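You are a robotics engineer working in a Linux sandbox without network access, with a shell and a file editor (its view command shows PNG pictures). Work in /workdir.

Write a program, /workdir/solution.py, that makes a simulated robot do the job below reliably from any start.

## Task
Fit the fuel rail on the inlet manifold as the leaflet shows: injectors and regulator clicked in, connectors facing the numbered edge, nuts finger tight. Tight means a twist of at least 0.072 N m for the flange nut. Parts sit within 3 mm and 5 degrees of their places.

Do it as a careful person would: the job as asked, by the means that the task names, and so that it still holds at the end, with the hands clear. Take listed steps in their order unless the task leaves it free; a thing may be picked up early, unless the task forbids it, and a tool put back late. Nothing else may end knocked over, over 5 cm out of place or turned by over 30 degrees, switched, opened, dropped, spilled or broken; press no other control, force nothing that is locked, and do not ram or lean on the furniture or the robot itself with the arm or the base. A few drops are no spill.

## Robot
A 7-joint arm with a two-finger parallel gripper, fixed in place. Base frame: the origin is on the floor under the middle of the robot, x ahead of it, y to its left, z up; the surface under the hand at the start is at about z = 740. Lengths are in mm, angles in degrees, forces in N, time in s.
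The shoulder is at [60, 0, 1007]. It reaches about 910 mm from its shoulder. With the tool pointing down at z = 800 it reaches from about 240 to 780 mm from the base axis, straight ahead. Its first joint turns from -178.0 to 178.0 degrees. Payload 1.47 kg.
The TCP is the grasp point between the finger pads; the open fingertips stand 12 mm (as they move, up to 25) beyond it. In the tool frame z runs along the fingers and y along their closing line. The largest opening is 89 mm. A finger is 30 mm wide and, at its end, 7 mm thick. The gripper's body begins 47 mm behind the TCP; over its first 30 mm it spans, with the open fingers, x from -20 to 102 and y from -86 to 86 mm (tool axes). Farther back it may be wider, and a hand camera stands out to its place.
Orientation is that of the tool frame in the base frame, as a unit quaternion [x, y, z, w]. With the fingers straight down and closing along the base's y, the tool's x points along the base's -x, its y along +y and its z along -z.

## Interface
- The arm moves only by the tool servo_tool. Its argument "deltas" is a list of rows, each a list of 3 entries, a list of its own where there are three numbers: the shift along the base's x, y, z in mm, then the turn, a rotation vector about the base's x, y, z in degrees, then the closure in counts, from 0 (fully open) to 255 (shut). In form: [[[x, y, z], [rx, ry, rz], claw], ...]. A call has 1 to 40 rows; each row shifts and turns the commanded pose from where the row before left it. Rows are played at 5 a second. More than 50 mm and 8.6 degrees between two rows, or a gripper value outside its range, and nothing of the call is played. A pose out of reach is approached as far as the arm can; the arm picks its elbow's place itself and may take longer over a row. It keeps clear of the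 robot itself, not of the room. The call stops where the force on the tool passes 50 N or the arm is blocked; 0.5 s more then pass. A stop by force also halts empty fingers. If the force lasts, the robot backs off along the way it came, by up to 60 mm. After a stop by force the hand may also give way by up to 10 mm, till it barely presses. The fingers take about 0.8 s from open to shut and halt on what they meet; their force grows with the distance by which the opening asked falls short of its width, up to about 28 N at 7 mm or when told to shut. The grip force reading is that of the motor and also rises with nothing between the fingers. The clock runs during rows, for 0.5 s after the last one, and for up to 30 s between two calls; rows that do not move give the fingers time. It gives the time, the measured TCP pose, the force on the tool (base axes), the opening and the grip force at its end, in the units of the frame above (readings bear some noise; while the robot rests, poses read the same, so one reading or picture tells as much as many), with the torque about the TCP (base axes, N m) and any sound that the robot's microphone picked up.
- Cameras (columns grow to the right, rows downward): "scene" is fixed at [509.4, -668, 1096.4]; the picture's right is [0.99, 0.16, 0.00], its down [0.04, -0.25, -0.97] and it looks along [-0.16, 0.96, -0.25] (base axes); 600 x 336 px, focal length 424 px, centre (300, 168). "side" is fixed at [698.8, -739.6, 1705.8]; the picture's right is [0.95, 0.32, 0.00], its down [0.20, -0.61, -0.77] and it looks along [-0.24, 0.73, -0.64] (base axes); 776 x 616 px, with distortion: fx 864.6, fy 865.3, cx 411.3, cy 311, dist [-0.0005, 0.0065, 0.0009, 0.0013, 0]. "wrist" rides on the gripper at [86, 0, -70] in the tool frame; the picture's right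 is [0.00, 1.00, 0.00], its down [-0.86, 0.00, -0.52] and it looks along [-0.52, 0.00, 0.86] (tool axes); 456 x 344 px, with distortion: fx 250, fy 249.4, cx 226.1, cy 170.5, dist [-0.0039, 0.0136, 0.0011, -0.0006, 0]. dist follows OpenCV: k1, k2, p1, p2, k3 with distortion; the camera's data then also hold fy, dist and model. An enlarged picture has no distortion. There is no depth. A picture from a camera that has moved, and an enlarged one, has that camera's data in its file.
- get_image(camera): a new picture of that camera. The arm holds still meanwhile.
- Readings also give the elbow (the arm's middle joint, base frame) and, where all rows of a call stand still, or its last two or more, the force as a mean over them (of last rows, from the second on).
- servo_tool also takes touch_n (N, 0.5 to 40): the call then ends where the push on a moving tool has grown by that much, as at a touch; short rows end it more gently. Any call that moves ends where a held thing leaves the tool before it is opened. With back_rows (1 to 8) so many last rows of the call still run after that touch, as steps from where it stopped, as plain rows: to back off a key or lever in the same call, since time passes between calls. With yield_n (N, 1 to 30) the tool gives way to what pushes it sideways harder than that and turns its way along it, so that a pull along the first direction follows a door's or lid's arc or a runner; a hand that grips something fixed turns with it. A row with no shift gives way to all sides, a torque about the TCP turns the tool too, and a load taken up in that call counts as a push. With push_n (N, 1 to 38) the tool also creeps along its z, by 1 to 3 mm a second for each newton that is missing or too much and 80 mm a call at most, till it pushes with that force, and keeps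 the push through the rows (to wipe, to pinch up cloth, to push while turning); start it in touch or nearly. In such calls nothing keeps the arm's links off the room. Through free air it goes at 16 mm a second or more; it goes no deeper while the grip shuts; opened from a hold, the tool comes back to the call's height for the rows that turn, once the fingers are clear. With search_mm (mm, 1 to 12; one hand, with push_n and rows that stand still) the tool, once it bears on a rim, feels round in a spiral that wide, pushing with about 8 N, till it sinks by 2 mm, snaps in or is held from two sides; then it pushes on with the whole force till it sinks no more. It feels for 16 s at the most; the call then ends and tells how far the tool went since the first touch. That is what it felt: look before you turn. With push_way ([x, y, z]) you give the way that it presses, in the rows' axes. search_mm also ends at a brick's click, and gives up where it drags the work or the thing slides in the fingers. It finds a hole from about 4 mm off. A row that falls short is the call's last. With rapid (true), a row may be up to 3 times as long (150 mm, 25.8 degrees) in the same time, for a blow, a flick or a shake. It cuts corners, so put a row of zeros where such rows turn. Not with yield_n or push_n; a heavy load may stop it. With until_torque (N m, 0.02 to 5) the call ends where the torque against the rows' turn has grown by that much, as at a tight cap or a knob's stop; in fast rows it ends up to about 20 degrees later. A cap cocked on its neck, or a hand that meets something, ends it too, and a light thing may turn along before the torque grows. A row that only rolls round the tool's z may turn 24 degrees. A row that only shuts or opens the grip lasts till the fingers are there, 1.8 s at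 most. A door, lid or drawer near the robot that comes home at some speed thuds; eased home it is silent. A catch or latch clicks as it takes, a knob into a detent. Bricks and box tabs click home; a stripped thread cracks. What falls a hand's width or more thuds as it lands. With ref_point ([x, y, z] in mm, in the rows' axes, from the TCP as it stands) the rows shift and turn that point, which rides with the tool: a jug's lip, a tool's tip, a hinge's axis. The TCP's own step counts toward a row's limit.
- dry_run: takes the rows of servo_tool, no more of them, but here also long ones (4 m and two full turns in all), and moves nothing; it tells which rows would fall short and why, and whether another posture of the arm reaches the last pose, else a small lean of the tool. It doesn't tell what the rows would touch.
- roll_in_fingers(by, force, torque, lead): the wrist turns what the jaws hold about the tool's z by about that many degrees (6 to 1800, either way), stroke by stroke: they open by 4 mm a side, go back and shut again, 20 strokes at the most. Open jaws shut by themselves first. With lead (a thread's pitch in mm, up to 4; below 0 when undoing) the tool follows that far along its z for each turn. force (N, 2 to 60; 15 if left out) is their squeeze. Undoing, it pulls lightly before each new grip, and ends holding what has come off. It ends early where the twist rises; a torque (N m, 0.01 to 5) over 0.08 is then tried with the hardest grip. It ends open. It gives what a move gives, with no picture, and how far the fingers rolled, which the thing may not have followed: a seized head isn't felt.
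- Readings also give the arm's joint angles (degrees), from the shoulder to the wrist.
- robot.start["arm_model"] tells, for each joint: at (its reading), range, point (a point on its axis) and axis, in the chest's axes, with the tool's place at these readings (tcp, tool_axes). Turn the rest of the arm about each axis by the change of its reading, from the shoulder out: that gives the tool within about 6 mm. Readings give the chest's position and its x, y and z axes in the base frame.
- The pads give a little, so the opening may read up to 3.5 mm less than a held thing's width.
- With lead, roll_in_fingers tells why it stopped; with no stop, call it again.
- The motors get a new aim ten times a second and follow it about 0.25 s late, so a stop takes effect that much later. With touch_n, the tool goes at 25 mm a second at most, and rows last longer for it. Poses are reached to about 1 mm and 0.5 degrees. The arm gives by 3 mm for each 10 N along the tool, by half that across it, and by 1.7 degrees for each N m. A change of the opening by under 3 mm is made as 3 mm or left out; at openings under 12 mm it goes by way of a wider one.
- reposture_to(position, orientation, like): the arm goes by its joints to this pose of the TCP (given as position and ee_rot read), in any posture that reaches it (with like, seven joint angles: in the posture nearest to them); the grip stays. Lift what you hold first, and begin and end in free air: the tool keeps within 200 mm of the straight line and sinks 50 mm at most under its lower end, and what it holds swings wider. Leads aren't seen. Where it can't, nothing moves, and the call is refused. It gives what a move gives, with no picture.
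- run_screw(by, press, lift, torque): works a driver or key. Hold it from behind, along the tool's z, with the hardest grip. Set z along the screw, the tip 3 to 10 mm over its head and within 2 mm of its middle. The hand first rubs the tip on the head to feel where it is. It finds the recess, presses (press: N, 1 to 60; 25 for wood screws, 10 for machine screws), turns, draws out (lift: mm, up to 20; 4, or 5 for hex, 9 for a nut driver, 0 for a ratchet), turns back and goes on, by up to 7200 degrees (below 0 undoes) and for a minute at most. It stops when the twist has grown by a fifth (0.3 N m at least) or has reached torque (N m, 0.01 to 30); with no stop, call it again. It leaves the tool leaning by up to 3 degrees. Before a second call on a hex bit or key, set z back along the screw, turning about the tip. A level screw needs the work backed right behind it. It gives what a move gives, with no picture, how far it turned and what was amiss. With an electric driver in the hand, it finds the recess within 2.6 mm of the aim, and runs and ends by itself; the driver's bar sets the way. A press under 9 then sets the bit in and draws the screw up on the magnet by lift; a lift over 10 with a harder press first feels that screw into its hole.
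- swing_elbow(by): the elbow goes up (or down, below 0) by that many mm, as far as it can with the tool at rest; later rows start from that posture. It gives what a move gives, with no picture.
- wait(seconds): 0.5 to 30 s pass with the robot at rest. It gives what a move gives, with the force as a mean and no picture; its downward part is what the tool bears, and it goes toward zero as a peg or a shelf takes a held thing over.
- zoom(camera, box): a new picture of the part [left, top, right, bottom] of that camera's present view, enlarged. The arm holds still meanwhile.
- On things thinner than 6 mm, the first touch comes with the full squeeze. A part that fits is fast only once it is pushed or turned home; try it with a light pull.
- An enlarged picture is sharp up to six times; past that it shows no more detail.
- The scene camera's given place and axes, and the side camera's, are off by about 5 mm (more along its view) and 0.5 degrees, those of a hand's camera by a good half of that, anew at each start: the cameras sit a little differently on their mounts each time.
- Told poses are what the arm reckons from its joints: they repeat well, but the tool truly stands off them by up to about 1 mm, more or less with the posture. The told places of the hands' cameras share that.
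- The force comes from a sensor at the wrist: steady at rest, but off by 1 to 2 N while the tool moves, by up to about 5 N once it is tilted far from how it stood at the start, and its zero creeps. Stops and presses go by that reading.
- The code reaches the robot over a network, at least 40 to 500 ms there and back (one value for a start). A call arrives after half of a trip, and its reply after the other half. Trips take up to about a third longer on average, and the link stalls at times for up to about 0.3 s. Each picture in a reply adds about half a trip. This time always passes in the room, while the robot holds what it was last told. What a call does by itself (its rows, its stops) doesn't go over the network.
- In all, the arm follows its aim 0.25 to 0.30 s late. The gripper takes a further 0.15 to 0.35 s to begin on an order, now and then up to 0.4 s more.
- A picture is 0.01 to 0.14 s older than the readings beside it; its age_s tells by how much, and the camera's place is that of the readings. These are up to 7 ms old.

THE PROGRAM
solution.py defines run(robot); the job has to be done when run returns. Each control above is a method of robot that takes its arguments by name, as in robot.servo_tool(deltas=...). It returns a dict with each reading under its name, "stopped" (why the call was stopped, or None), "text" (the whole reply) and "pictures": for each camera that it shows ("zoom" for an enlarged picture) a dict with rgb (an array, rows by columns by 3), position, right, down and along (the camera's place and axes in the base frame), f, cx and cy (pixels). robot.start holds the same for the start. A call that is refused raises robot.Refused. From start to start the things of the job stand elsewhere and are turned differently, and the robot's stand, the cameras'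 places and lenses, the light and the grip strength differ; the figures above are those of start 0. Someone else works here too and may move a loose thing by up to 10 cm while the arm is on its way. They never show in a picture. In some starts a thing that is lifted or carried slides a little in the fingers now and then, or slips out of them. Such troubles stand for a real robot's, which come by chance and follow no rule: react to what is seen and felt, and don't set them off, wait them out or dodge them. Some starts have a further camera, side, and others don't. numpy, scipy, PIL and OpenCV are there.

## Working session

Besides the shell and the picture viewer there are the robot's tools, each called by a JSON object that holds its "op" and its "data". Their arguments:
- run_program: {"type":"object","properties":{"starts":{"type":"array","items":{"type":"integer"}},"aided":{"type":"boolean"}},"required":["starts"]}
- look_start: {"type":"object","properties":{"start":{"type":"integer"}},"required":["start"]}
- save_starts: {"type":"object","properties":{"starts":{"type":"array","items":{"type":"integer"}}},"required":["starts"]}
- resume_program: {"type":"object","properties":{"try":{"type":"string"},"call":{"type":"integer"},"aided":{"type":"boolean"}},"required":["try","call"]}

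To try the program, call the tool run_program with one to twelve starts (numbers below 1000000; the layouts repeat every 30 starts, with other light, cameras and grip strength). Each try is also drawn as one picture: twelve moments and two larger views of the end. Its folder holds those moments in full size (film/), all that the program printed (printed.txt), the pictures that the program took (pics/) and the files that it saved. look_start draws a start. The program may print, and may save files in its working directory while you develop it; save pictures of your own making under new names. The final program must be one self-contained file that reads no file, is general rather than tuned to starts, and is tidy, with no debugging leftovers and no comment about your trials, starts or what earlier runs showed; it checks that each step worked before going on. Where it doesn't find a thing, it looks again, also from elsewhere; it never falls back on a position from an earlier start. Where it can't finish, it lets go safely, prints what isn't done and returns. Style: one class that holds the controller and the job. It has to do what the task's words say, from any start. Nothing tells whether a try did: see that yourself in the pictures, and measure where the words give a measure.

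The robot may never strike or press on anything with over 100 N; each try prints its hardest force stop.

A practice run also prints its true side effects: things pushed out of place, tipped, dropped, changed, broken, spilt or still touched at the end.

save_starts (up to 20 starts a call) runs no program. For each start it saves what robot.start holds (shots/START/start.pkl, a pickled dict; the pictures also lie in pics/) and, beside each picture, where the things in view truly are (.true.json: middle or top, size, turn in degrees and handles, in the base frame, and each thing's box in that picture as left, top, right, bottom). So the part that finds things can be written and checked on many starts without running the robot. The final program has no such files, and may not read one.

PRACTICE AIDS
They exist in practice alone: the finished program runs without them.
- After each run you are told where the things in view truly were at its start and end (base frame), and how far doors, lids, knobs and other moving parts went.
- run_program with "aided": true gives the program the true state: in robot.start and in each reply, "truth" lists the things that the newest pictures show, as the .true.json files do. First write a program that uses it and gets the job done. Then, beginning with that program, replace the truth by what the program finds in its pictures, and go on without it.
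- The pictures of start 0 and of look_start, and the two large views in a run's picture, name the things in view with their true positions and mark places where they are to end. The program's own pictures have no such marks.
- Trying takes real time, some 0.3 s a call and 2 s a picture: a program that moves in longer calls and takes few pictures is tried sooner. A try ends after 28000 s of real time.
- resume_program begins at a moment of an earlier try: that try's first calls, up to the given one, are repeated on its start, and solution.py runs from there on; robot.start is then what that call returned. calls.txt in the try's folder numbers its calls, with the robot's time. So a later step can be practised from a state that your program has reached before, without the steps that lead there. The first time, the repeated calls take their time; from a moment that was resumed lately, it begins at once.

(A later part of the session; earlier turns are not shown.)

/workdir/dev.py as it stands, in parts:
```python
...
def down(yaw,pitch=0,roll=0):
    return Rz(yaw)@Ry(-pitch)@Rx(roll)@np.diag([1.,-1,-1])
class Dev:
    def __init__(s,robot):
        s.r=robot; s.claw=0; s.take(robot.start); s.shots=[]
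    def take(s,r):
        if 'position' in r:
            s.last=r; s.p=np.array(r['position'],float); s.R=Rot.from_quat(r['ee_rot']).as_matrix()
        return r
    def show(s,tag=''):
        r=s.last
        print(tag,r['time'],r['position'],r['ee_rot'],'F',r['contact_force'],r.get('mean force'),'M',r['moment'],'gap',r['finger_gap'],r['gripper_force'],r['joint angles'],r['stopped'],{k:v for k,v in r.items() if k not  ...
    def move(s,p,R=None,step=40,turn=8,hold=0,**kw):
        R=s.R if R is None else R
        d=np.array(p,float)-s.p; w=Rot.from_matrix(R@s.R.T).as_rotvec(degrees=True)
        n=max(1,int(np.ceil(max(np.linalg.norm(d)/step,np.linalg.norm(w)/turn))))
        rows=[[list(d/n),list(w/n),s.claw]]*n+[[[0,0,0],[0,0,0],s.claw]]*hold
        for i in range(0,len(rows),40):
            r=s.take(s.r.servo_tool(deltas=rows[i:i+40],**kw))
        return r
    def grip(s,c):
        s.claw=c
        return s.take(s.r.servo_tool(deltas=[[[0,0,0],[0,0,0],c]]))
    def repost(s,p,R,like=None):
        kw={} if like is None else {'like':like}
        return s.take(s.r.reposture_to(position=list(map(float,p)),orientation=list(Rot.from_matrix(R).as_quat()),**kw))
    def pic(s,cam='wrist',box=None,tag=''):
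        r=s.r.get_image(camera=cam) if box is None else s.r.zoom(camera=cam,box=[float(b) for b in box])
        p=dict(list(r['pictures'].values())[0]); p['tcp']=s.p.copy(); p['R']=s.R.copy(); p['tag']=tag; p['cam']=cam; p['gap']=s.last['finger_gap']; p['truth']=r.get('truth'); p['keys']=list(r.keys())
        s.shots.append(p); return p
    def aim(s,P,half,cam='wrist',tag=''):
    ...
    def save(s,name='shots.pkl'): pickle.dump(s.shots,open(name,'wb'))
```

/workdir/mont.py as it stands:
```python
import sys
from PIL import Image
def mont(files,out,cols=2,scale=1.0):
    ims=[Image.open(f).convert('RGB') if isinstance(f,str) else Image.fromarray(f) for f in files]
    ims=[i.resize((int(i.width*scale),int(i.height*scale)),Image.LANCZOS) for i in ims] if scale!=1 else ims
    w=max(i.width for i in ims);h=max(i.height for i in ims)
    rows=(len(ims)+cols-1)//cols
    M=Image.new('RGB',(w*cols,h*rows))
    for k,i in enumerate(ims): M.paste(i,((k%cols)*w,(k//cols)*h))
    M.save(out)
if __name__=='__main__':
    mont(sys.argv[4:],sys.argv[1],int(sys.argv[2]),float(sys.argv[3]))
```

{"op": "run_program", "data": {"starts": [7], "aided": true}}

```text
start 7: the program ran to its end; ended at 39 s after 28 calls; force stops 0; side effects: none; picture: runs/004_start7/film.png
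truly, at the start (base frame, mm): fuel rail middle [457.0, -62.0, 762.0], turned -100.0 degrees; rail spacer middle [672.0, -292.0, 750.0], turned 34.0 degrees; rail spacer middle [668.0, -240.0, 750.0], turned -82.0 degrees; fuel injector middle [622.0, 238.0, 750.0], turned 57.0 degrees; fuel injector middle [363.0, 204.0, 750.0], turned 89.0 degrees; fuel injector middle [386.0, 352.0, 750.0], turned -111.0 degrees; fuel injector middle [635.0, 185.0, 750.0], turned 16.0 degrees; pressure regulator middle [476.0, -325.0, 761.0], turned 28.0 degrees; flange nut middle [435.0, -331.0, 745.0], turned -166.0 degrees; flange nut middle [551.0, -453.0, 745.0], turned -37.0 degrees; fuel rail leaflet middle [827.0, 34.0, 873.0], turned -94.0 degrees; injector block middle [500.0, 290.0, 751.0], turned -90.0 degrees
truly, at the end (base frame, mm): fuel rail middle [457.0, -62.0, 762.0], turned -100.0 degrees; rail spacer middle [672.0, -292.0, 750.0], turned 34.0 degrees; rail spacer middle [668.0, -240.0, 750.0], turned -82.0 degrees; fuel injector middle [622.0, 238.0, 750.0], turned 57.0 degrees; fuel injector middle [363.0, 204.0, 750.0], turned 89.0 degrees; fuel injector middle [386.0, 352.0, 750.0], turned -111.0 degrees; fuel injector middle [635.0, 185.0, 750.0], turned 16.0 degrees; pressure regulator middle [476.0, -325.0, 761.0], turned 28.0 degrees; flange nut middle [435.0, -331.0, 745.0], turned -166.0 degrees; flange nut middle [551.0, -453.0, 745.0], turned -37.0 degrees; injector block middle [500.0, 290.0, 751.0], turned -90.0 degrees; fuel rail leaflet middle [827.0, 34.0, 873.0], turned -94.0 degrees
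1, -0.003, 0.0] F [0.3, 0.2, -0.1] None M [-0.03, 0.04, 0.01] gap 88.8 0.1 [-1.0, -17.0, -1.7, 120.7, -0.5, 76.6, -2.4] None {}
time: 4.0
position: [450.1, -20.6, 1049.6]
ee_rot: [1.0, -0.001, -0.003, 0.0]
contact_force: [0.3, 0.2, -0.1]
moment: [-0.03, 0.04, 0.01]
finger_gap: 88.8
gripper_force: 0.1
joint angles: [-1.0, -17.0, -1.7, 120.7, -0.5, 76.6, -2.4]
elbow: [25.1, -1.1, 1303.1]
chest position: [0.0, 0.0, 1006.9]
chest axes: [[1.0, 0.0, 0.0], [0.0, 1.0, 0.0], [0.0, 0.0, 1.0]]
grip 0 5.2 [450.1, -20.5, 1049.9] [1.0, 0.0, -0.002, 0.0] F [0.2, 0.2, 0.0] [0.14, 0.13, -0.04] M [-0.02, 0.03, 0.01] gap 88.8 0.0 [-1.0, -17.0, -1.8, 120.7, -0.5, 76.6, -2.5] None {}
grip 64 7.3 [450.1, -20.5, 1049.9] [1.0, 0.0, -0.002, 0.0] F [0.1, 0.1, 0.0] [0.14, 0.13, -0.02] M [-0.01, 0.02, 0.01] gap 66.7 0.2 [-1.0, -17.0, -1.8, 120.7, -0.5, 76.6, -2.5] None {}
grip 128 9.6 [450.1, -20.5, 1049.9] [1.0, 0.0, -0.002, 0.0] F [0.2, 0.1, -0.1] [0.13, 0.11, -0.03] M [-0.02, 0.03, 0.01] gap 43.9 0.1 [-1.0, -17.0, -1.8, 120.7, -0.5, 76.6, -2.5] None {}
grip 192 11.8 [450.1, -20.5, 1049.9] [1.0, 0.0, -0.002, 0.0] F [0.1, 0.2, 0.0] [0.15, 0.1, -0.02] M [-0.02, 0.02, 0.0] gap 22.1 0.0 [-1.0, -17.0, -1.8, 120.7, -0.5, 76.6, -2.5] None {}
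grip 255 13.9 [450.1, -20.5, 1049.9] [1.0, 0.0, -0.002, 0.0] F [0.1, 0.1, 0.0] [0.15, 0.12, -0.02] M [-0.02, 0.02, 0.01] gap 0.0 22.5 [-1.0, -17.0, -1.8, 120.7, -0.5, 76.6, -2.5] None {}
 20.0 [449.8, -20.2, 1050.1] [0.707, 0.707, 0.001, 0.0] F [0.1, 0.0, 0.1] None M [0.0, 0.01, -0.01] gap 88.8 0.1 [10.7, -17.7, -11.8, 120.9, -3.5, 76.5, -89.8] None {}
 30.3 [480.0, -149.7, 980.7] [0.963, 0.001, 0.27, -0.001] F [0.2, 0.8, -1.3] None M [-0.11, -0.07, -0.07] gap 88.8 0.1 [-7.5, -22.9, -14.7, 148.2, 14.1, 25.6, -33.9] None {}
 32.8 [479.8, -0.0, 979.3] [0.964, 0.0, 0.266, -0.001] F [0.1, 0.7, -1.3] None M [-0.1, -0.07, -0.06] gap 88.8 0.1 [-7.8, -29.1, 8.5, 154.4, 9.6, 23.7, -7.1] None {}
 35.4 [479.5, 150.1, 980.5] [0.963, 0.0, 0.27, 0.003] F [0.2, 0.7, -1.2] None M [-0.09, -0.07, -0.05] gap 88.8 0.1 [-10.5, -26.4, 33.6, 148.5, 4.1, 24.9, 20.7] None {}
 37.9 [479.9, -0.0, 980.0] [0.964, 0.0, 0.267, -0.002] F [0.0, 0.7, -1.3] None M [-0.11, -0.08, -0.06] gap 88.8 0.0 [-6.8, -29.1, 7.4, 154.4, 8.8, 23.7, -6.5] None {}
dict_keys(['position', 'right', 'down', 'along', 'f', 'cx', 'cy', 'age_s', 'rgb', 'tcp', 'R', 'tag', 'cam', 'gap', 'truth', 'keys']) ['stopped', 'text', '5.99 times; it has an f, cx and cy of its own', 'truth', 'pictures']
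21.12894892692566
```

```bash
cd /workdir; head -3 runs/004_start7/printed.txt; ls runs/004_start7; cat > sh.py <<'E'
import sys,pickle
from mont import mont
def load(run): 
    import glob
    return pickle.load(open(glob.glob(f'/workdir/runs/{run:03d}_*/shots.pkl')[0],'rb'))
if __name__=='__main__':
    S=load(int(sys.argv[1])); idx=eval(sys.argv[2]); mont([S[i]['rgb'] for i in idx],sys.argv[5] if len(sys.argv)>5 else 'v/a.png',int(sys.argv[3]),float(sys.argv[4]))
E
python3 sh.py 4 "[0,2,4,5,6,7]" 3 0.8;  python3 sh.py 4 "[8,9,10,11,12,13]" 3 1.3 v/b.png
```

```text
/workdir/runs/004_start7
 0.0 [494.5, -51.7, 1043.6] [0.0, 1.0, 0.001, 0.0] F [0.0, 0.0, 0.0] None M [0.0, 0.0, 0.0] gap 88.8 0.1 [83.0, -38.6, -68.2, 110.8, -35.4, 86.5, -157.5] None {}
repost 4.0 [450.1, -20.6, 1049.6] [1.0, -0.001, -0.003, 0.0] F [0.3, 0.2, -0.1] None M [-0.03, 0.04, 0.01] gap 88.8 0.1 [-1.0, -17.0, -1.7, 120.7, -0.5, 76.6, -2.4] None {}
calls.txt
film
film.png
pics
printed.txt
shots.pkl
solution.py
```

View /workdir/v/a.png

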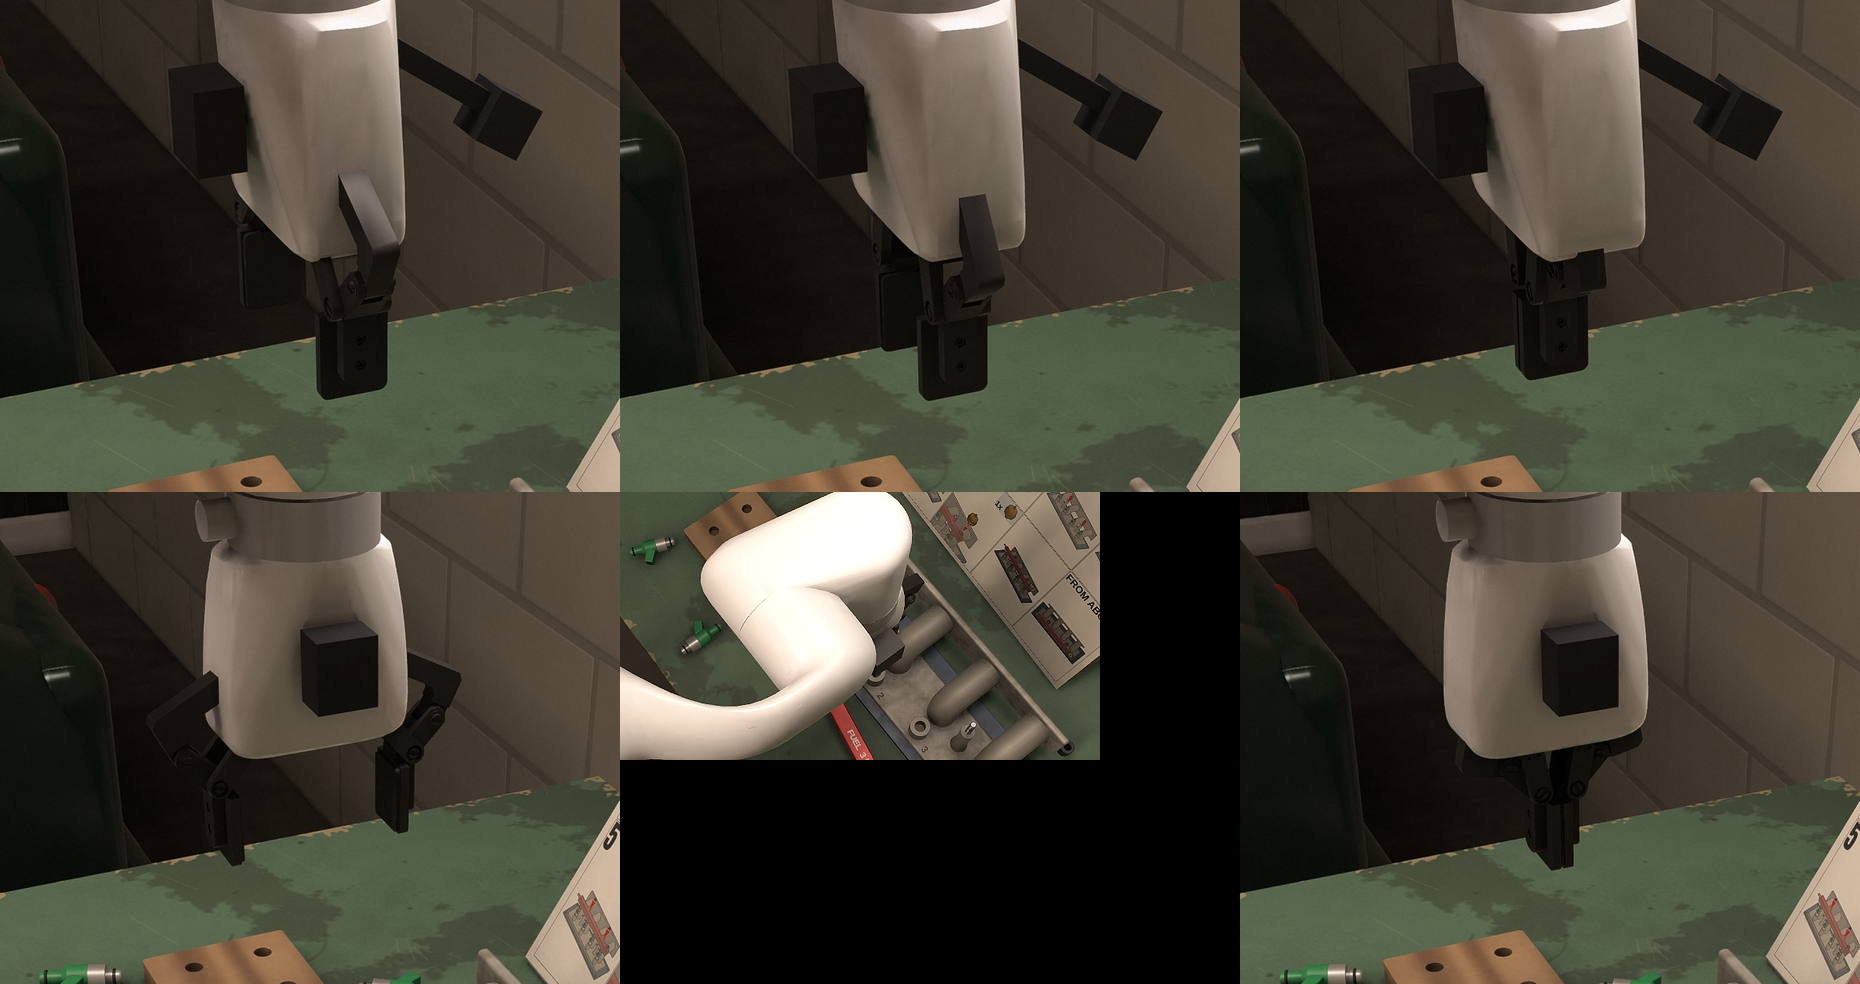

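View /workdir/v/b.png

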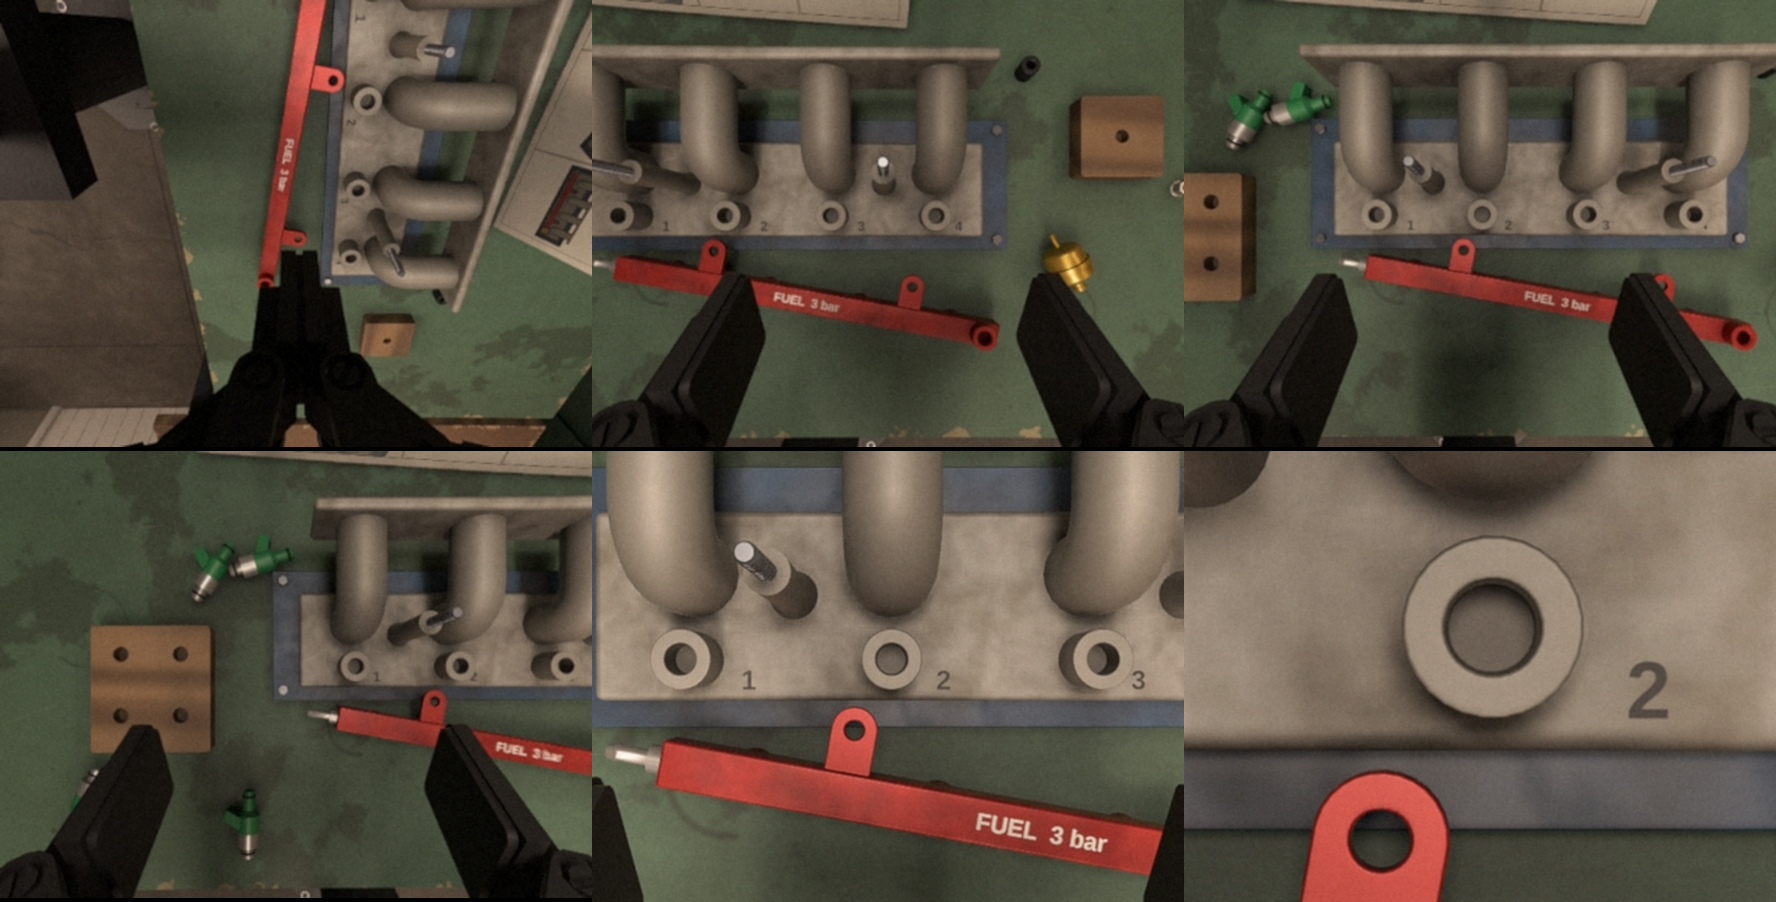

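```bash
cd /workdir; python3 - <<'E'
import re
s=open('dev.py').read()
s=s.replace("s.take(robot.start); s.shots=[]","s.take(robot.start); s.shots=[]; s.sync()")
s=s.replace("""        R=s.R if R is None else R
        d=np.array(p,float)-s.p; w=Rot.from_matrix(R@s.R.T).as_rotvec(degrees=True)""","""        R=s.cR if R is None else R
        d=np.array(p,float)-s.cp; w=Rot.from_matrix(R@s.cR.T).as_rotvec(degrees=True)""")
s=s.replace("""            r=s.take(s.r.servo_tool(deltas=rows[i:i+40],**kw))
        return r""","""            r=s.take(s.r.servo_tool(deltas=rows[i:i+40],**kw))
        s.cp=np.array(p,float); s.cR=R
        if r['stopped'] or 'push_n' in kw: s.sync()
        s.err=(np.round(s.p-p,1),np.round(Rot.from_matrix(s.R@R.T).as_rotvec(degrees=True),1))
        return r
    def sync(s): s.cp=s.p.copy(); s.cR=s.R.copy()
    def view(s,P,dist,yaw,elev,tag='',half=None):
        R=down(yaw,31.1-(90-elev)); al=R@np.array([-.5166,0,.8562])
        s.move(np.array(P)-al*dist-R@np.array([86,0,-70.]),R,hold=2); s.show(tag); print('   err',s.err)
        if half: s.aim(P,half,tag=tag)""")
s=s.replace("""        return s.take(s.r.reposture_to(position=list(map(float,p)),orientation=list(Rot.from_matrix(R).as_quat()),**kw))""","""        r=s.take(s.r.reposture_to(position=list(map(float,p)),orientation=list(Rot.from_matrix(R).as_quat()),**kw)); s.cp=np.array(p,float); s.cR=R
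        return r""")
open('dev.py','w').write(s)
E
cat > cam.py <<'E'
import numpy as np, cv2
def axes(p): return np.array([p['right'],p['down'],p['along']]).T
def proj(p,P):
    v=(np.asarray(P,float)-p['position'])@axes(p); x=v[...,0]/v[...,2]; y=v[...,1]/v[...,2]
    if 'dist' in p:
        k1,k2,p1,p2,k3=p['dist']; r2=x*x+y*y; g=1+k1*r2+k2*r2*r2
        x,y=x*g+2*p1*x*y+p2*(r2+2*x*x),y*g+p1*(r2+2*y*y)+2*p2*x*y
    return np.stack([p['cx']+p['f']*x,p['cy']+p.get('fy',p['f'])*y],-1)
def ray(p,uv):
    x=(uv[0]-p['cx'])/p['f']; y=(uv[1]-p['cy'])/p.get('fy',p['f'])
    d=axes(p)@np.array([x,y,1]); return d/np.linalg.norm(d)
def onz(p,uv,z):
    d=ray(p,uv); return p['position']+d*(z-p['position'][2])/d[2]
def tri(obs):
    A=np.zeros((3,3));b=np.zeros(3)
    for p,uv in obs:
        d=ray(p,uv);M=np.eye(3)-np.outer(d,d);A+=M;b+=M@p['position']
    return np.linalg.solve(A,b)
def plane(p,O,U,V,ur,vr,res,grid=0):
    u=np.arange(ur[0],ur[1],res);v=np.arange(vr[1],vr[0],-res)
    P=np.array(O,float)+u[None,:,None]*np.array(U,float)+v[:,None,None]*np.array(V,float)
    m=proj(p,P).astype(np.float32); im=cv2.remap(p['rgb'],m[...,0],m[...,1],cv2.INTER_CUBIC)
    if grid:
        im=np.clip(255*(im/255.)**0.7,0,255).astype(np.uint8); o=im.copy()
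        for a in np.arange(np.ceil(ur[0]/grid)*grid,ur[1],grid):
            x=int(round((a-ur[0])/res)); cv2.line(o,(x,0),(x,len(v)),(255,255,0),1); cv2.putText(im,f'{a:.0f}',(x+2,12),0,0.4,(255,255,255));cv2.putText(o,f'{a:.0f}',(x+2,12),0,0.4,(255,255,255))
        for a in np.arange(np.ceil(vr[0]/grid)*grid,vr[1],grid):
            y=int(round((vr[1]-a)/res)); cv2.line(o,(0,y),(len(u),y),(255,255,0),1); cv2.putText(im,f'{a:.0f}',(2,y-2),0,0.4,(255,255,255));cv2.putText(o,f'{a:.0f}',(2,y-2),0,0.4,(255,255,255))
        im=cv2.addWeighted(im,0.7,o,0.3,0)
    return im
E
python3 - <<'E'
from sh import *; from cam import *
S=load(4)
k=1.3
# boss centres in shots 9,10,11
print('b2',tri([(S[9],((726-592)/k,215/k)),(S[10],((1482-1184)/k,215/k)),(S[11],(460/k,(666-451)/k))]))
print('b1',tri([(S[9],((619-592)/k,215/k)),(S[10],((1377-1184)/k,215/k)),(S[11],(353/k,(666-451)/k))]))
print('b3',tri([(S[9],((831-592)/k,215/k)),(S[10],((1589-1184)/k,215/k)),(S[11],(567/k,(666-451)/k))]))
print('b4',tri([(S[9],((936-592)/k,215/k)),(S[10],((1695-1184)/k,215/k))]))
print('s1',tri([(S[11],(456/k,(612-451)/k)),(S[10],((1408-1184)/k,161/k))]))
print('s2',tri([(S[9],((883-592)/k,161/k)),(S[10],((1710-1184)/k,161/k))]))
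print('regB',onz(S[9],((1122-592)/k,136/k),762))
E
```

```text
b2 [523.79614894  -2.25643764 788.62280054]
b1 [523.64969424  94.95030219 788.32423095]
b3 [523.90313354 -98.76242446 790.67835979]
b4 [ 524.18595714 -194.09778855  790.84350636]
s1 [556.63292253  45.77371667 876.712878  ]
s2 [ 557.03762509 -146.82254351  876.31909567]
regB [ 604.77832988 -383.40882762  762.        ]
```

```bash
cd /workdir; cat > solution.py <<'E'
import sys,os,time; sys.path.insert(0,'/workdir')
from dev import *
def run(robot):
    d=Dev(robot)
    d.repost([450,-20,1050],down(0),like=[0,0,0,100,0,80,0])
    B=[np.array([524,y,789.]) for y in (95,-2,-98,-194)]
    S=[np.array([557,y,876.]) for y in (46,-146)]
    def all_(tag,bs,ss):
        for i in bs: d.aim(B[i],22,tag=f'{tag} b{i}')
        for i in ss: d.aim(S[i]-[0,0,15],32,tag=f'{tag} s{i}')
    d.view((B[1]+B[2])/2,260,0,90,'A'); all_('A',[0,1,2,3],[0,1]); d.pic(tag='A')
    for yaw in (90,160,0,-90,-160):
        d.move([500,-50,1000],down(yaw*0.5))
        d.view((B[1]+B[2])/2+[15,0,0],260,yaw,59,f'Y{yaw}'); all_(f'Y{yaw}',[0,1,2,3],[0,1]); d.pic(tag=f'Y{yaw}')
        d.move([500,-50,1000],down(yaw*0.5))
    d.move([450,0,1000],down(0))
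    # injector
    P=np.array([363,204,750.])
    d.view(P,190,0,75,'inj top',45)
    d.view(P,190,0,40,'inj side',45)
    d.view(P,190,90,40,'inj end',45)
    d.move([450,200,1000],down(0))
    d.view([500,290,762],220,0,90,'block',80); d.aim([500+29,290+29,762],20,tag='hole')
    d.view([500,290,762],220,0,45,'block',80); d.aim([500+29,290+29,762],20,tag='hole')
    d.move([450,0,1000],down(0))
    P=np.array([476,-325,761.])
    d.move([450,-300,1000],down(0))
    d.view(P,200,28,90,'reg top',45)
    d.view(P,200,28,40,'reg side',45)
    P=np.array([551,-453,745.])
    d.view(P,170,-40,80,'nut top',18)
    d.view(P,170,-40,35,'nut side',18)
    d.view([605,-383,762],200,-40,80,'rblock',60)
    d.view([605,-383,762],200,-40,50,'rblock',60)
    d.view([672,-292,750],200,-40,80,'spacer',22)
    d.view([672,-292,750],200,-80,50,'spacer',22)
    d.move([450,-100,1000],down(0))
    for y in (90,-30,-150,-230):
        d.view([457+(y+62)*0.176,y,770],220,0,90,'rail',60)
    d.move([400,-100,1000],down(0))
    d.move([400,-100,1000],down(90))
    for y in (-230,-150,-30,90):
        d.view([457+(y+62)*0.176,y,760],220,170,45,'rail side',60)
    d.save()
E
```

```text
(no output)
```

{"op": "run_program", "data": {"starts": [7]}}

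```text
start 7: the program ran to its end; ended at 158 s after 110 calls; force stops 0; side effects: none; picture: runs/005_start7/film.png
truly, at the start (base frame, mm): fuel rail middle [457.0, -62.0, 762.0], turned -100.0 degrees; rail spacer middle [672.0, -292.0, 750.0], turned 34.0 degrees; rail spacer middle [668.0, -240.0, 750.0], turned -82.0 degrees; fuel injector middle [622.0, 238.0, 750.0], turned 57.0 degrees; fuel injector middle [363.0, 204.0, 750.0], turned 89.0 degrees; fuel injector middle [386.0, 352.0, 750.0], turned -111.0 degrees; fuel injector middle [635.0, 185.0, 750.0], turned 16.0 degrees; pressure regulator middle [476.0, -325.0, 761.0], turned 28.0 degrees; flange nut middle [435.0, -331.0, 745.0], turned -166.0 degrees; flange nut middle [551.0, -453.0, 745.0], turned -37.0 degrees; fuel rail leaflet middle [827.0, 34.0, 873.0], turned -94.0 degrees; injector block middle [500.0, 290.0, 751.0], turned -90.0 degrees
truly, at the end (base frame, mm): fuel rail middle [457.0, -62.0, 762.0], turned -100.0 degrees; rail spacer middle [672.0, -292.0, 750.0], turned 34.0 degrees; rail spacer middle [668.0, -240.0, 750.0], turned -82.0 degrees; fuel injector middle [622.0, 238.0, 750.0], turned 57.0 degrees; fuel injector middle [363.0, 204.0, 750.0], turned 89.0 degrees; fuel injector middle [386.0, 352.0, 750.0], turned -111.0 degrees; fuel injector middle [635.0, 185.0, 750.0], turned 16.0 degrees; pressure regulator middle [476.0, -325.0, 761.0], turned 28.0 degrees; flange nut middle [435.0, -331.0, 745.0], turned -166.0 degrees; flange nut middle [551.0, -453.0, 745.0], turned -37.0 degrees; injector block middle [500.0, 290.0, 751.0], turned -90.0 degrees; fuel rail leaflet middle [827.0, 34.0, 873.0], turned -94.0 degrees
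] gap 88.8 0.0 [3.9, 29.3, -28.1, 118.4, 3.8, 1.7, 19.4] None {}
   err (array([-16.4,  11.8,   1.5]), array([ -9.4, -11.2,  -0.2]))
spacer 124.0 [661.6, -312.4, 848.7] [0.766, -0.641, 0.039, 0.032] F [-0.1, 0.0, -0.3] [-0.28, 0.06, -0.2] M [0.01, -0.01, 0.0] gap 88.8 0.1 [-8.5, 48.9, -27.7, 70.6, 18.1, 61.5, 44.7] None {}
   err (array([-16.1,  11.9,   1.4]), array([-14.4,  -2.6,   0.1]))
rail 131.2 [429.8, 102.5, 886.5] [0.922, 0.001, 0.387, -0.003] F [0.3, 1.0, -1.9] [0.31, 1.13, -2.17] M [-0.1, -0.16, -0.1] gap 88.8 0.0 [40.4, -24.7, -30.3, 162.3, -113.2, 18.5, 114.1] None {}
   err (array([-16.5,  12.5,   0.9]), array([  0.3, -14.4,   0.2]))
rail 134.0 [408.5, -18.2, 887.0] [0.922, -0.001, 0.388, -0.002] F [0.4, 1.0, -1.8] [0.26, 0.49, -1.77] M [-0.1, -0.14, -0.11] gap 88.8 0.1 [24.4, -33.8, -48.6, 165.4, -131.7, 6.1, 101.7] None {}
   err (array([-16.7,  11.8,   1.4]), array([  0.3, -14.5,  -0. ]))
rail 136.7 [387.3, -137.6, 887.0] [0.922, -0.001, 0.388, -0.002] F [0.4, 1.0, -1.8] [0.2, 0.81, -1.82] M [-0.11, -0.14, -0.11] gap 88.8 0.0 [23.7, -33.5, -74.2, 155.1, -145.3, -7.7, 90.7] None {}
   err (array([-16.8,  12.4,   1.4]), array([  0.3, -14.5,  -0. ]))
rail 139.3 [373.5, -218.1, 887.0] [0.922, -0.001, 0.388, -0.002] F [0.3, 1.0, -1.8] [0.18, 0.87, -1.9] M [-0.11, -0.15, -0.11] gap 88.8 0.0 [32.6, -32.4, -92.6, 143.2, -148.4, -16.8, 84.5] None {}
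   err (array([-16.5,  11.9,   1.4]), array([  0.3, -14.5,  -0. ]))
rail side 148.7 [355.8, -207.2, 868.8] [0.089, 0.996, -0.002, -0.007] F [0.1, 0.0, 0.0] [0.28, -0.61, -0.15] M [0.01, 0.03, -0.01] gap 88.8 0.1 [-23.5, 15.6, -13.0, 114.8, -176.4, -50.6, -28.3] None {}
   err (array([-17.2,  13.2,   0.5]), array([ 2.3, 14.5, -0.2]))
rail side 151.2 [370.0, -127.7, 869.8] [0.089, 0.996, -0.002, -0.007] F [0.0, -0.1, -0.1] [0.09, 0.28, 0.02] M [0.02, 0.0, 0.0] gap 88.8 0.1 [-7.2, 11.3, -16.7, 120.8, -176.4, -49.2, -15.7] None {}
   err (array([-17.1,  12.7,   1.5]), array([ 2.3, 14.5, -0.2]))
rail side 154.0 [390.7, -7.5, 869.3] [0.089, 0.996, -0.002, -0.007] F [0.0, -0.1, 0.1] [-0.05, 0.28, 0.0] M [0.03, 0.0, 0.0] gap 88.8 0.0 [12.9, 10.6, -15.8, 121.6, -176.4, -49.1, 5.2] None {}
   err (array([-17.5,  12.9,   1. ]), array([ 2.3, 14.5, -0.2]))
rail side 156.7 [412.6, 112.8, 868.9] [0.089, 0.996, -0.001, -0.008] F [-0.1, -0.1, 0.0] [-0.07, 0.2, 0.03] M [0.03, -0.01, -0.01] gap 88.8 0.1 [26.2, 17.3, -10.5, 112.4, -175.8, -51.6, 23.8] None {}
   err (array([-16.7,  13.2,   0.6]), array([ 2.4, 14.6, -0.2]))
```

```bash
cd /workdir; cat runs/005_start7/printed.txt | paste - - | sed -E 's/F \[.*gap [0-9.]+ [0-9.]+//; s/array//g' | cut -c1-220
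```

```text
A 6.2 [486.8, -50.0, 945.2] [0.964, 0.001, 0.267, 0.001]  [0.5, -22.7, -8.2, 156.0, 3.4, 15.8, -11.1] None {}	   err (([0.3, 0. , 0.6]), ([-0.1,  0.1,  0.1]))
Y90 15.2 [538.8, -1.7, 941.7] [0.707, 0.707, 0.0, -0.001]  [12.2, 3.4, -12.6, 117.4, 0.9, 59.5, -90.9] None {}	   err (([-0.2,  0.3,  0. ]), ([-0. ,  0.1,  0. ]))
Y160 27.0 [492.6, -33.7, 941.5] [0.175, 0.985, -0.001, -0.001]  [14.2, -5.3, -18.2, 126.9, -2.0, 58.3, -162.7] None {}	   err (([-1.2, -0.1, -0.2]), ([-0.1,  0. , -0.1]))
Y0 39.4 [586.6, -49.7, 941.7] [1.0, 0.001, -0.001, 0.0]  [4.0, 12.7, -10.2, 105.6, 2.5, 62.1, -7.2] None {}	   err (([-0.4,  0.3,  0. ]), ([-0. ,  0.2,  0.1]))
Y-90 50.0 [539.0, -98.2, 941.7] [0.709, -0.705, 0.0, 0.001]  [-1.5, 5.2, -10.4, 115.1, 0.9, 59.9, 77.4] None {}	   err (([ 0. , -0.2,  0. ]), ([0. , 0.1, 0.3]))
Y-160 61.7 [493.2, -66.4, 941.9] [-0.176, 0.984, 0.001, 0.0]  [-5.3, -4.3, -3.3, 126.1, -0.2, 58.3, 151.2] None {}	   err (([-0.6,  0. ,  0.2]), ([ 0.1, -0.1,  0.3]))
inj top 75.0 [348.8, 203.0, 842.4] [0.99, 0.002, 0.14, -0.002]  [17.7, -18.0, 22.1, 162.0, -8.5, 22.3, 46.9] None {}	   err (([-0.2, -1. , -0. ]), ([0.2, 0. , 0.3]))
inj side 77.9 [405.1, 203.6, 834.1] [0.986, 0.002, -0.165, 0.0]  [16.5, 11.0, 10.1, 125.4, 7.4, 61.0, 22.0] None {}	   err (([ 0.6, -0.4,  0.4]), ([0. , 0.1, 0.2]))
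inj end 82.3 [363.2, 245.2, 834.3] [0.698, 0.697, -0.117, 0.114]  [24.0, 7.3, 21.7, 131.3, -18.5, 57.3, -31.9] None {}	   err (([ 0.2, -0.3,  0.6]), ([ 0.1,  0.2, -0.1]))
block 88.4 [461.7, 289.9, 878.5] [0.964, -0.001, 0.267, -0.001]  [13.2, 2.3, 25.5, 137.6, -53.8, 24.6, 85.3] None {}	   err (([-0.8, -0.1,  0.9]), ([ 0.1,  0.1, -0.1]))
block 92.2 [554.5, 289.7, 871.2] [0.993, 0.001, -0.121, -0.002]  [7.7, 37.9, 27.6, 82.5, -9.5, 75.1, 35.2] None {}	   err (([-0.8, -0.3,  0.9]), ([ 0.2, -0. ,  0.1]))
reg top 101.2 [442.2, -342.7, 857.4] [0.935, 0.232, 0.261, -0.063]  [-43.7, 14.8, -8.7, 121.5, 46.5, 48.2, -113.2] None {}	   err (([-0.7, -0.1,  0.8]), ([-0.1, -0.1, -0.2]))
reg side 104.6 [518.1, -302.0, 852.4] [0.958, 0.236, -0.157, 0.04]  [-13.8, 30.9, -16.7, 95.3, -7.9, 65.5, -52.7] None {}	   err (([-1.3, -0.1,  1.2]), ([-0. , -0.3, -0.3]))
nut top 108.5 [530.6, -436.8, 816.9] [0.924, -0.336, 0.173, 0.064]  [-25.9, 33.6, -17.7, 106.2, 25.3, 22.0, -20.9] None {}	   err (([-0.9, -0.2,  0.8]), ([-0.2, -0. ,  0. ]))
nut side 111.3 [558.6, -462.2, 814.7] [0.937, -0.341, -0.076, -0.028]  [-40.3, 77.4, -16.3, 17.6, 15.2, 95.0, -5.2] None {'out of reach, approached as far as the arm can': 'row 5 (row 5: the arm is stretched; short by 10
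rblock 115.1 [572.6, -358.4, 863.8] [0.895, -0.327, 0.286, 0.102]  [-19.3, 23.4, -13.8, 122.1, 13.5, 0.0, -3.6] None {}	   err (([-16.9,  11.6,   1.1]), ([ -9. , -11.1,  -0.1]))
rblock 117.8 [613.9, -392.0, 861.1] [0.938, -0.344, 0.047, 0.015]  [-25.3, 43.9, -14.7, 73.9, 11.8, 58.0, -1.1] None {}	   err (([-16.2,  12.1,   1.8]), ([ -9.2, -11.3,  -0.3]))
spacer 120.6 [640.1, -267.2, 852.2] [0.894, -0.327, 0.288, 0.105]  [3.9, 29.3, -28.1, 118.4, 3.8, 1.7, 19.4] None {}	   err (([-16.4,  11.8,   1.5]), ([ -9.4, -11.2,  -0.2]))
spacer 124.0 [661.6, -312.4, 848.7] [0.766, -0.641, 0.039, 0.032]  [-8.5, 48.9, -27.7, 70.6, 18.1, 61.5, 44.7] None {}	   err (([-16.1,  11.9,   1.4]), ([-14.4,  -2.6,   0.1]))
rail 131.2 [429.8, 102.5, 886.5] [0.922, 0.001, 0.387, -0.003]  [40.4, -24.7, -30.3, 162.3, -113.2, 18.5, 114.1] None {}	   err (([-16.5,  12.5,   0.9]), ([  0.3, -14.4,   0.2]))
rail 134.0 [408.5, -18.2, 887.0] [0.922, -0.001, 0.388, -0.002]  [24.4, -33.8, -48.6, 165.4, -131.7, 6.1, 101.7] None {}	   err (([-16.7,  11.8,   1.4]), ([  0.3, -14.5,  -0. ]))
rail 136.7 [387.3, -137.6, 887.0] [0.922, -0.001, 0.388, -0.002]  [23.7, -33.5, -74.2, 155.1, -145.3, -7.7, 90.7] None {}	   err (([-16.8,  12.4,   1.4]), ([  0.3, -14.5,  -0. ]))
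rail 139.3 [373.5, -218.1, 887.0] [0.922, -0.001, 0.388, -0.002]  [32.6, -32.4, -92.6, 143.2, -148.4, -16.8, 84.5] None {}	   err (([-16.5,  11.9,   1.4]), ([  0.3, -14.5,  -0. ]))
rail side 148.7 [355.8, -207.2, 868.8] [0.089, 0.996, -0.002, -0.007]  [-23.5, 15.6, -13.0, 114.8, -176.4, -50.6, -28.3] None {}	   err (([-17.2,  13.2,   0.5]), ([ 2.3, 14.5, -0.2]))
rail side 151.2 [370.0, -127.7, 869.8] [0.089, 0.996, -0.002, -0.007]  [-7.2, 11.3, -16.7, 120.8, -176.4, -49.2, -15.7] None {}	   err (([-17.1,  12.7,   1.5]), ([ 2.3, 14.5, -0.2]))
rail side 154.0 [390.7, -7.5, 869.3] [0.089, 0.996, -0.002, -0.007]  [12.9, 10.6, -15.8, 121.6, -176.4, -49.1, 5.2] None {}	   err (([-17.5,  12.9,   1. ]), ([ 2.3, 14.5, -0.2]))
rail side 156.7 [412.6, 112.8, 868.9] [0.089, 0.996, -0.001, -0.008]  [26.2, 17.3, -10.5, 112.4, -175.8, -51.6, 23.8] None {}	   err (([-16.7,  13.2,   0.6]), ([ 2.4, 14.6, -0.2]))
```

```bash
cd /workdir; python3 -c "
from sh import *
S=load(5); print([(i,s['tag']) for i,s in enumerate(S)])"; python3 sh.py 5 "[0,1,3,4,7,8,10,11,14,15,17,18,22,23,25,26]" 4 1;  python3 sh.py 5 "list(range(42,58))" 4 1 v/b.png
```

```text
[(0, 'A b0'), (1, 'A b1'), (2, 'A b2'), (3, 'A b3'), (4, 'A s0'), (5, 'A s1'), (6, 'A'), (7, 'Y90 b0'), (8, 'Y90 b1'), (9, 'Y90 b2'), (10, 'Y90 b3'), (11, 'Y90 s0'), (12, 'Y90 s1'), (13, 'Y90'), (14, 'Y160 b0'), (15, 'Y160 b1'), (16, 'Y160 b2'), (17, 'Y160 b3'), (18, 'Y160 s0'), (19, 'Y160 s1'), (20, 'Y160'), (21, 'Y0 b0'), (22, 'Y0 b1'), (23, 'Y0 b2'), (24, 'Y0 b3'), (25, 'Y0 s0'), (26, 'Y0 s1'), (27, 'Y0'), (28, 'Y-90 b0'), (29, 'Y-90 b1'), (30, 'Y-90 b2'), (31, 'Y-90 b3'), (32, 'Y-90 s0'), (33, 'Y-90 s1'), (34, 'Y-90'), (35, 'Y-160 b0'), (36, 'Y-160 b1'), (37, 'Y-160 b2'), (38, 'Y-160 b3'), (39, 'Y-160 s0'), (40, 'Y-160 s1'), (41, 'Y-160'),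 (42, 'inj top'), (43, 'inj side'), (44, 'inj end'), (45, 'block'), (46, 'hole'), (47, 'block'), (48, 'hole'), (49, 'reg top'), (50, 'reg side'), (51, 'nut top'), (52, 'nut side'), (53, 'rblock'), (54, 'rblock'), (55, 'spacer'), (56, 'spacer'), (57, 'rail'), (58, 'rail'), (59, 'rail'), (60, 'rail'), (61, 'rail side'), (62, 'rail side'), (63, 'rail side'), (64, 'rail side')]
```

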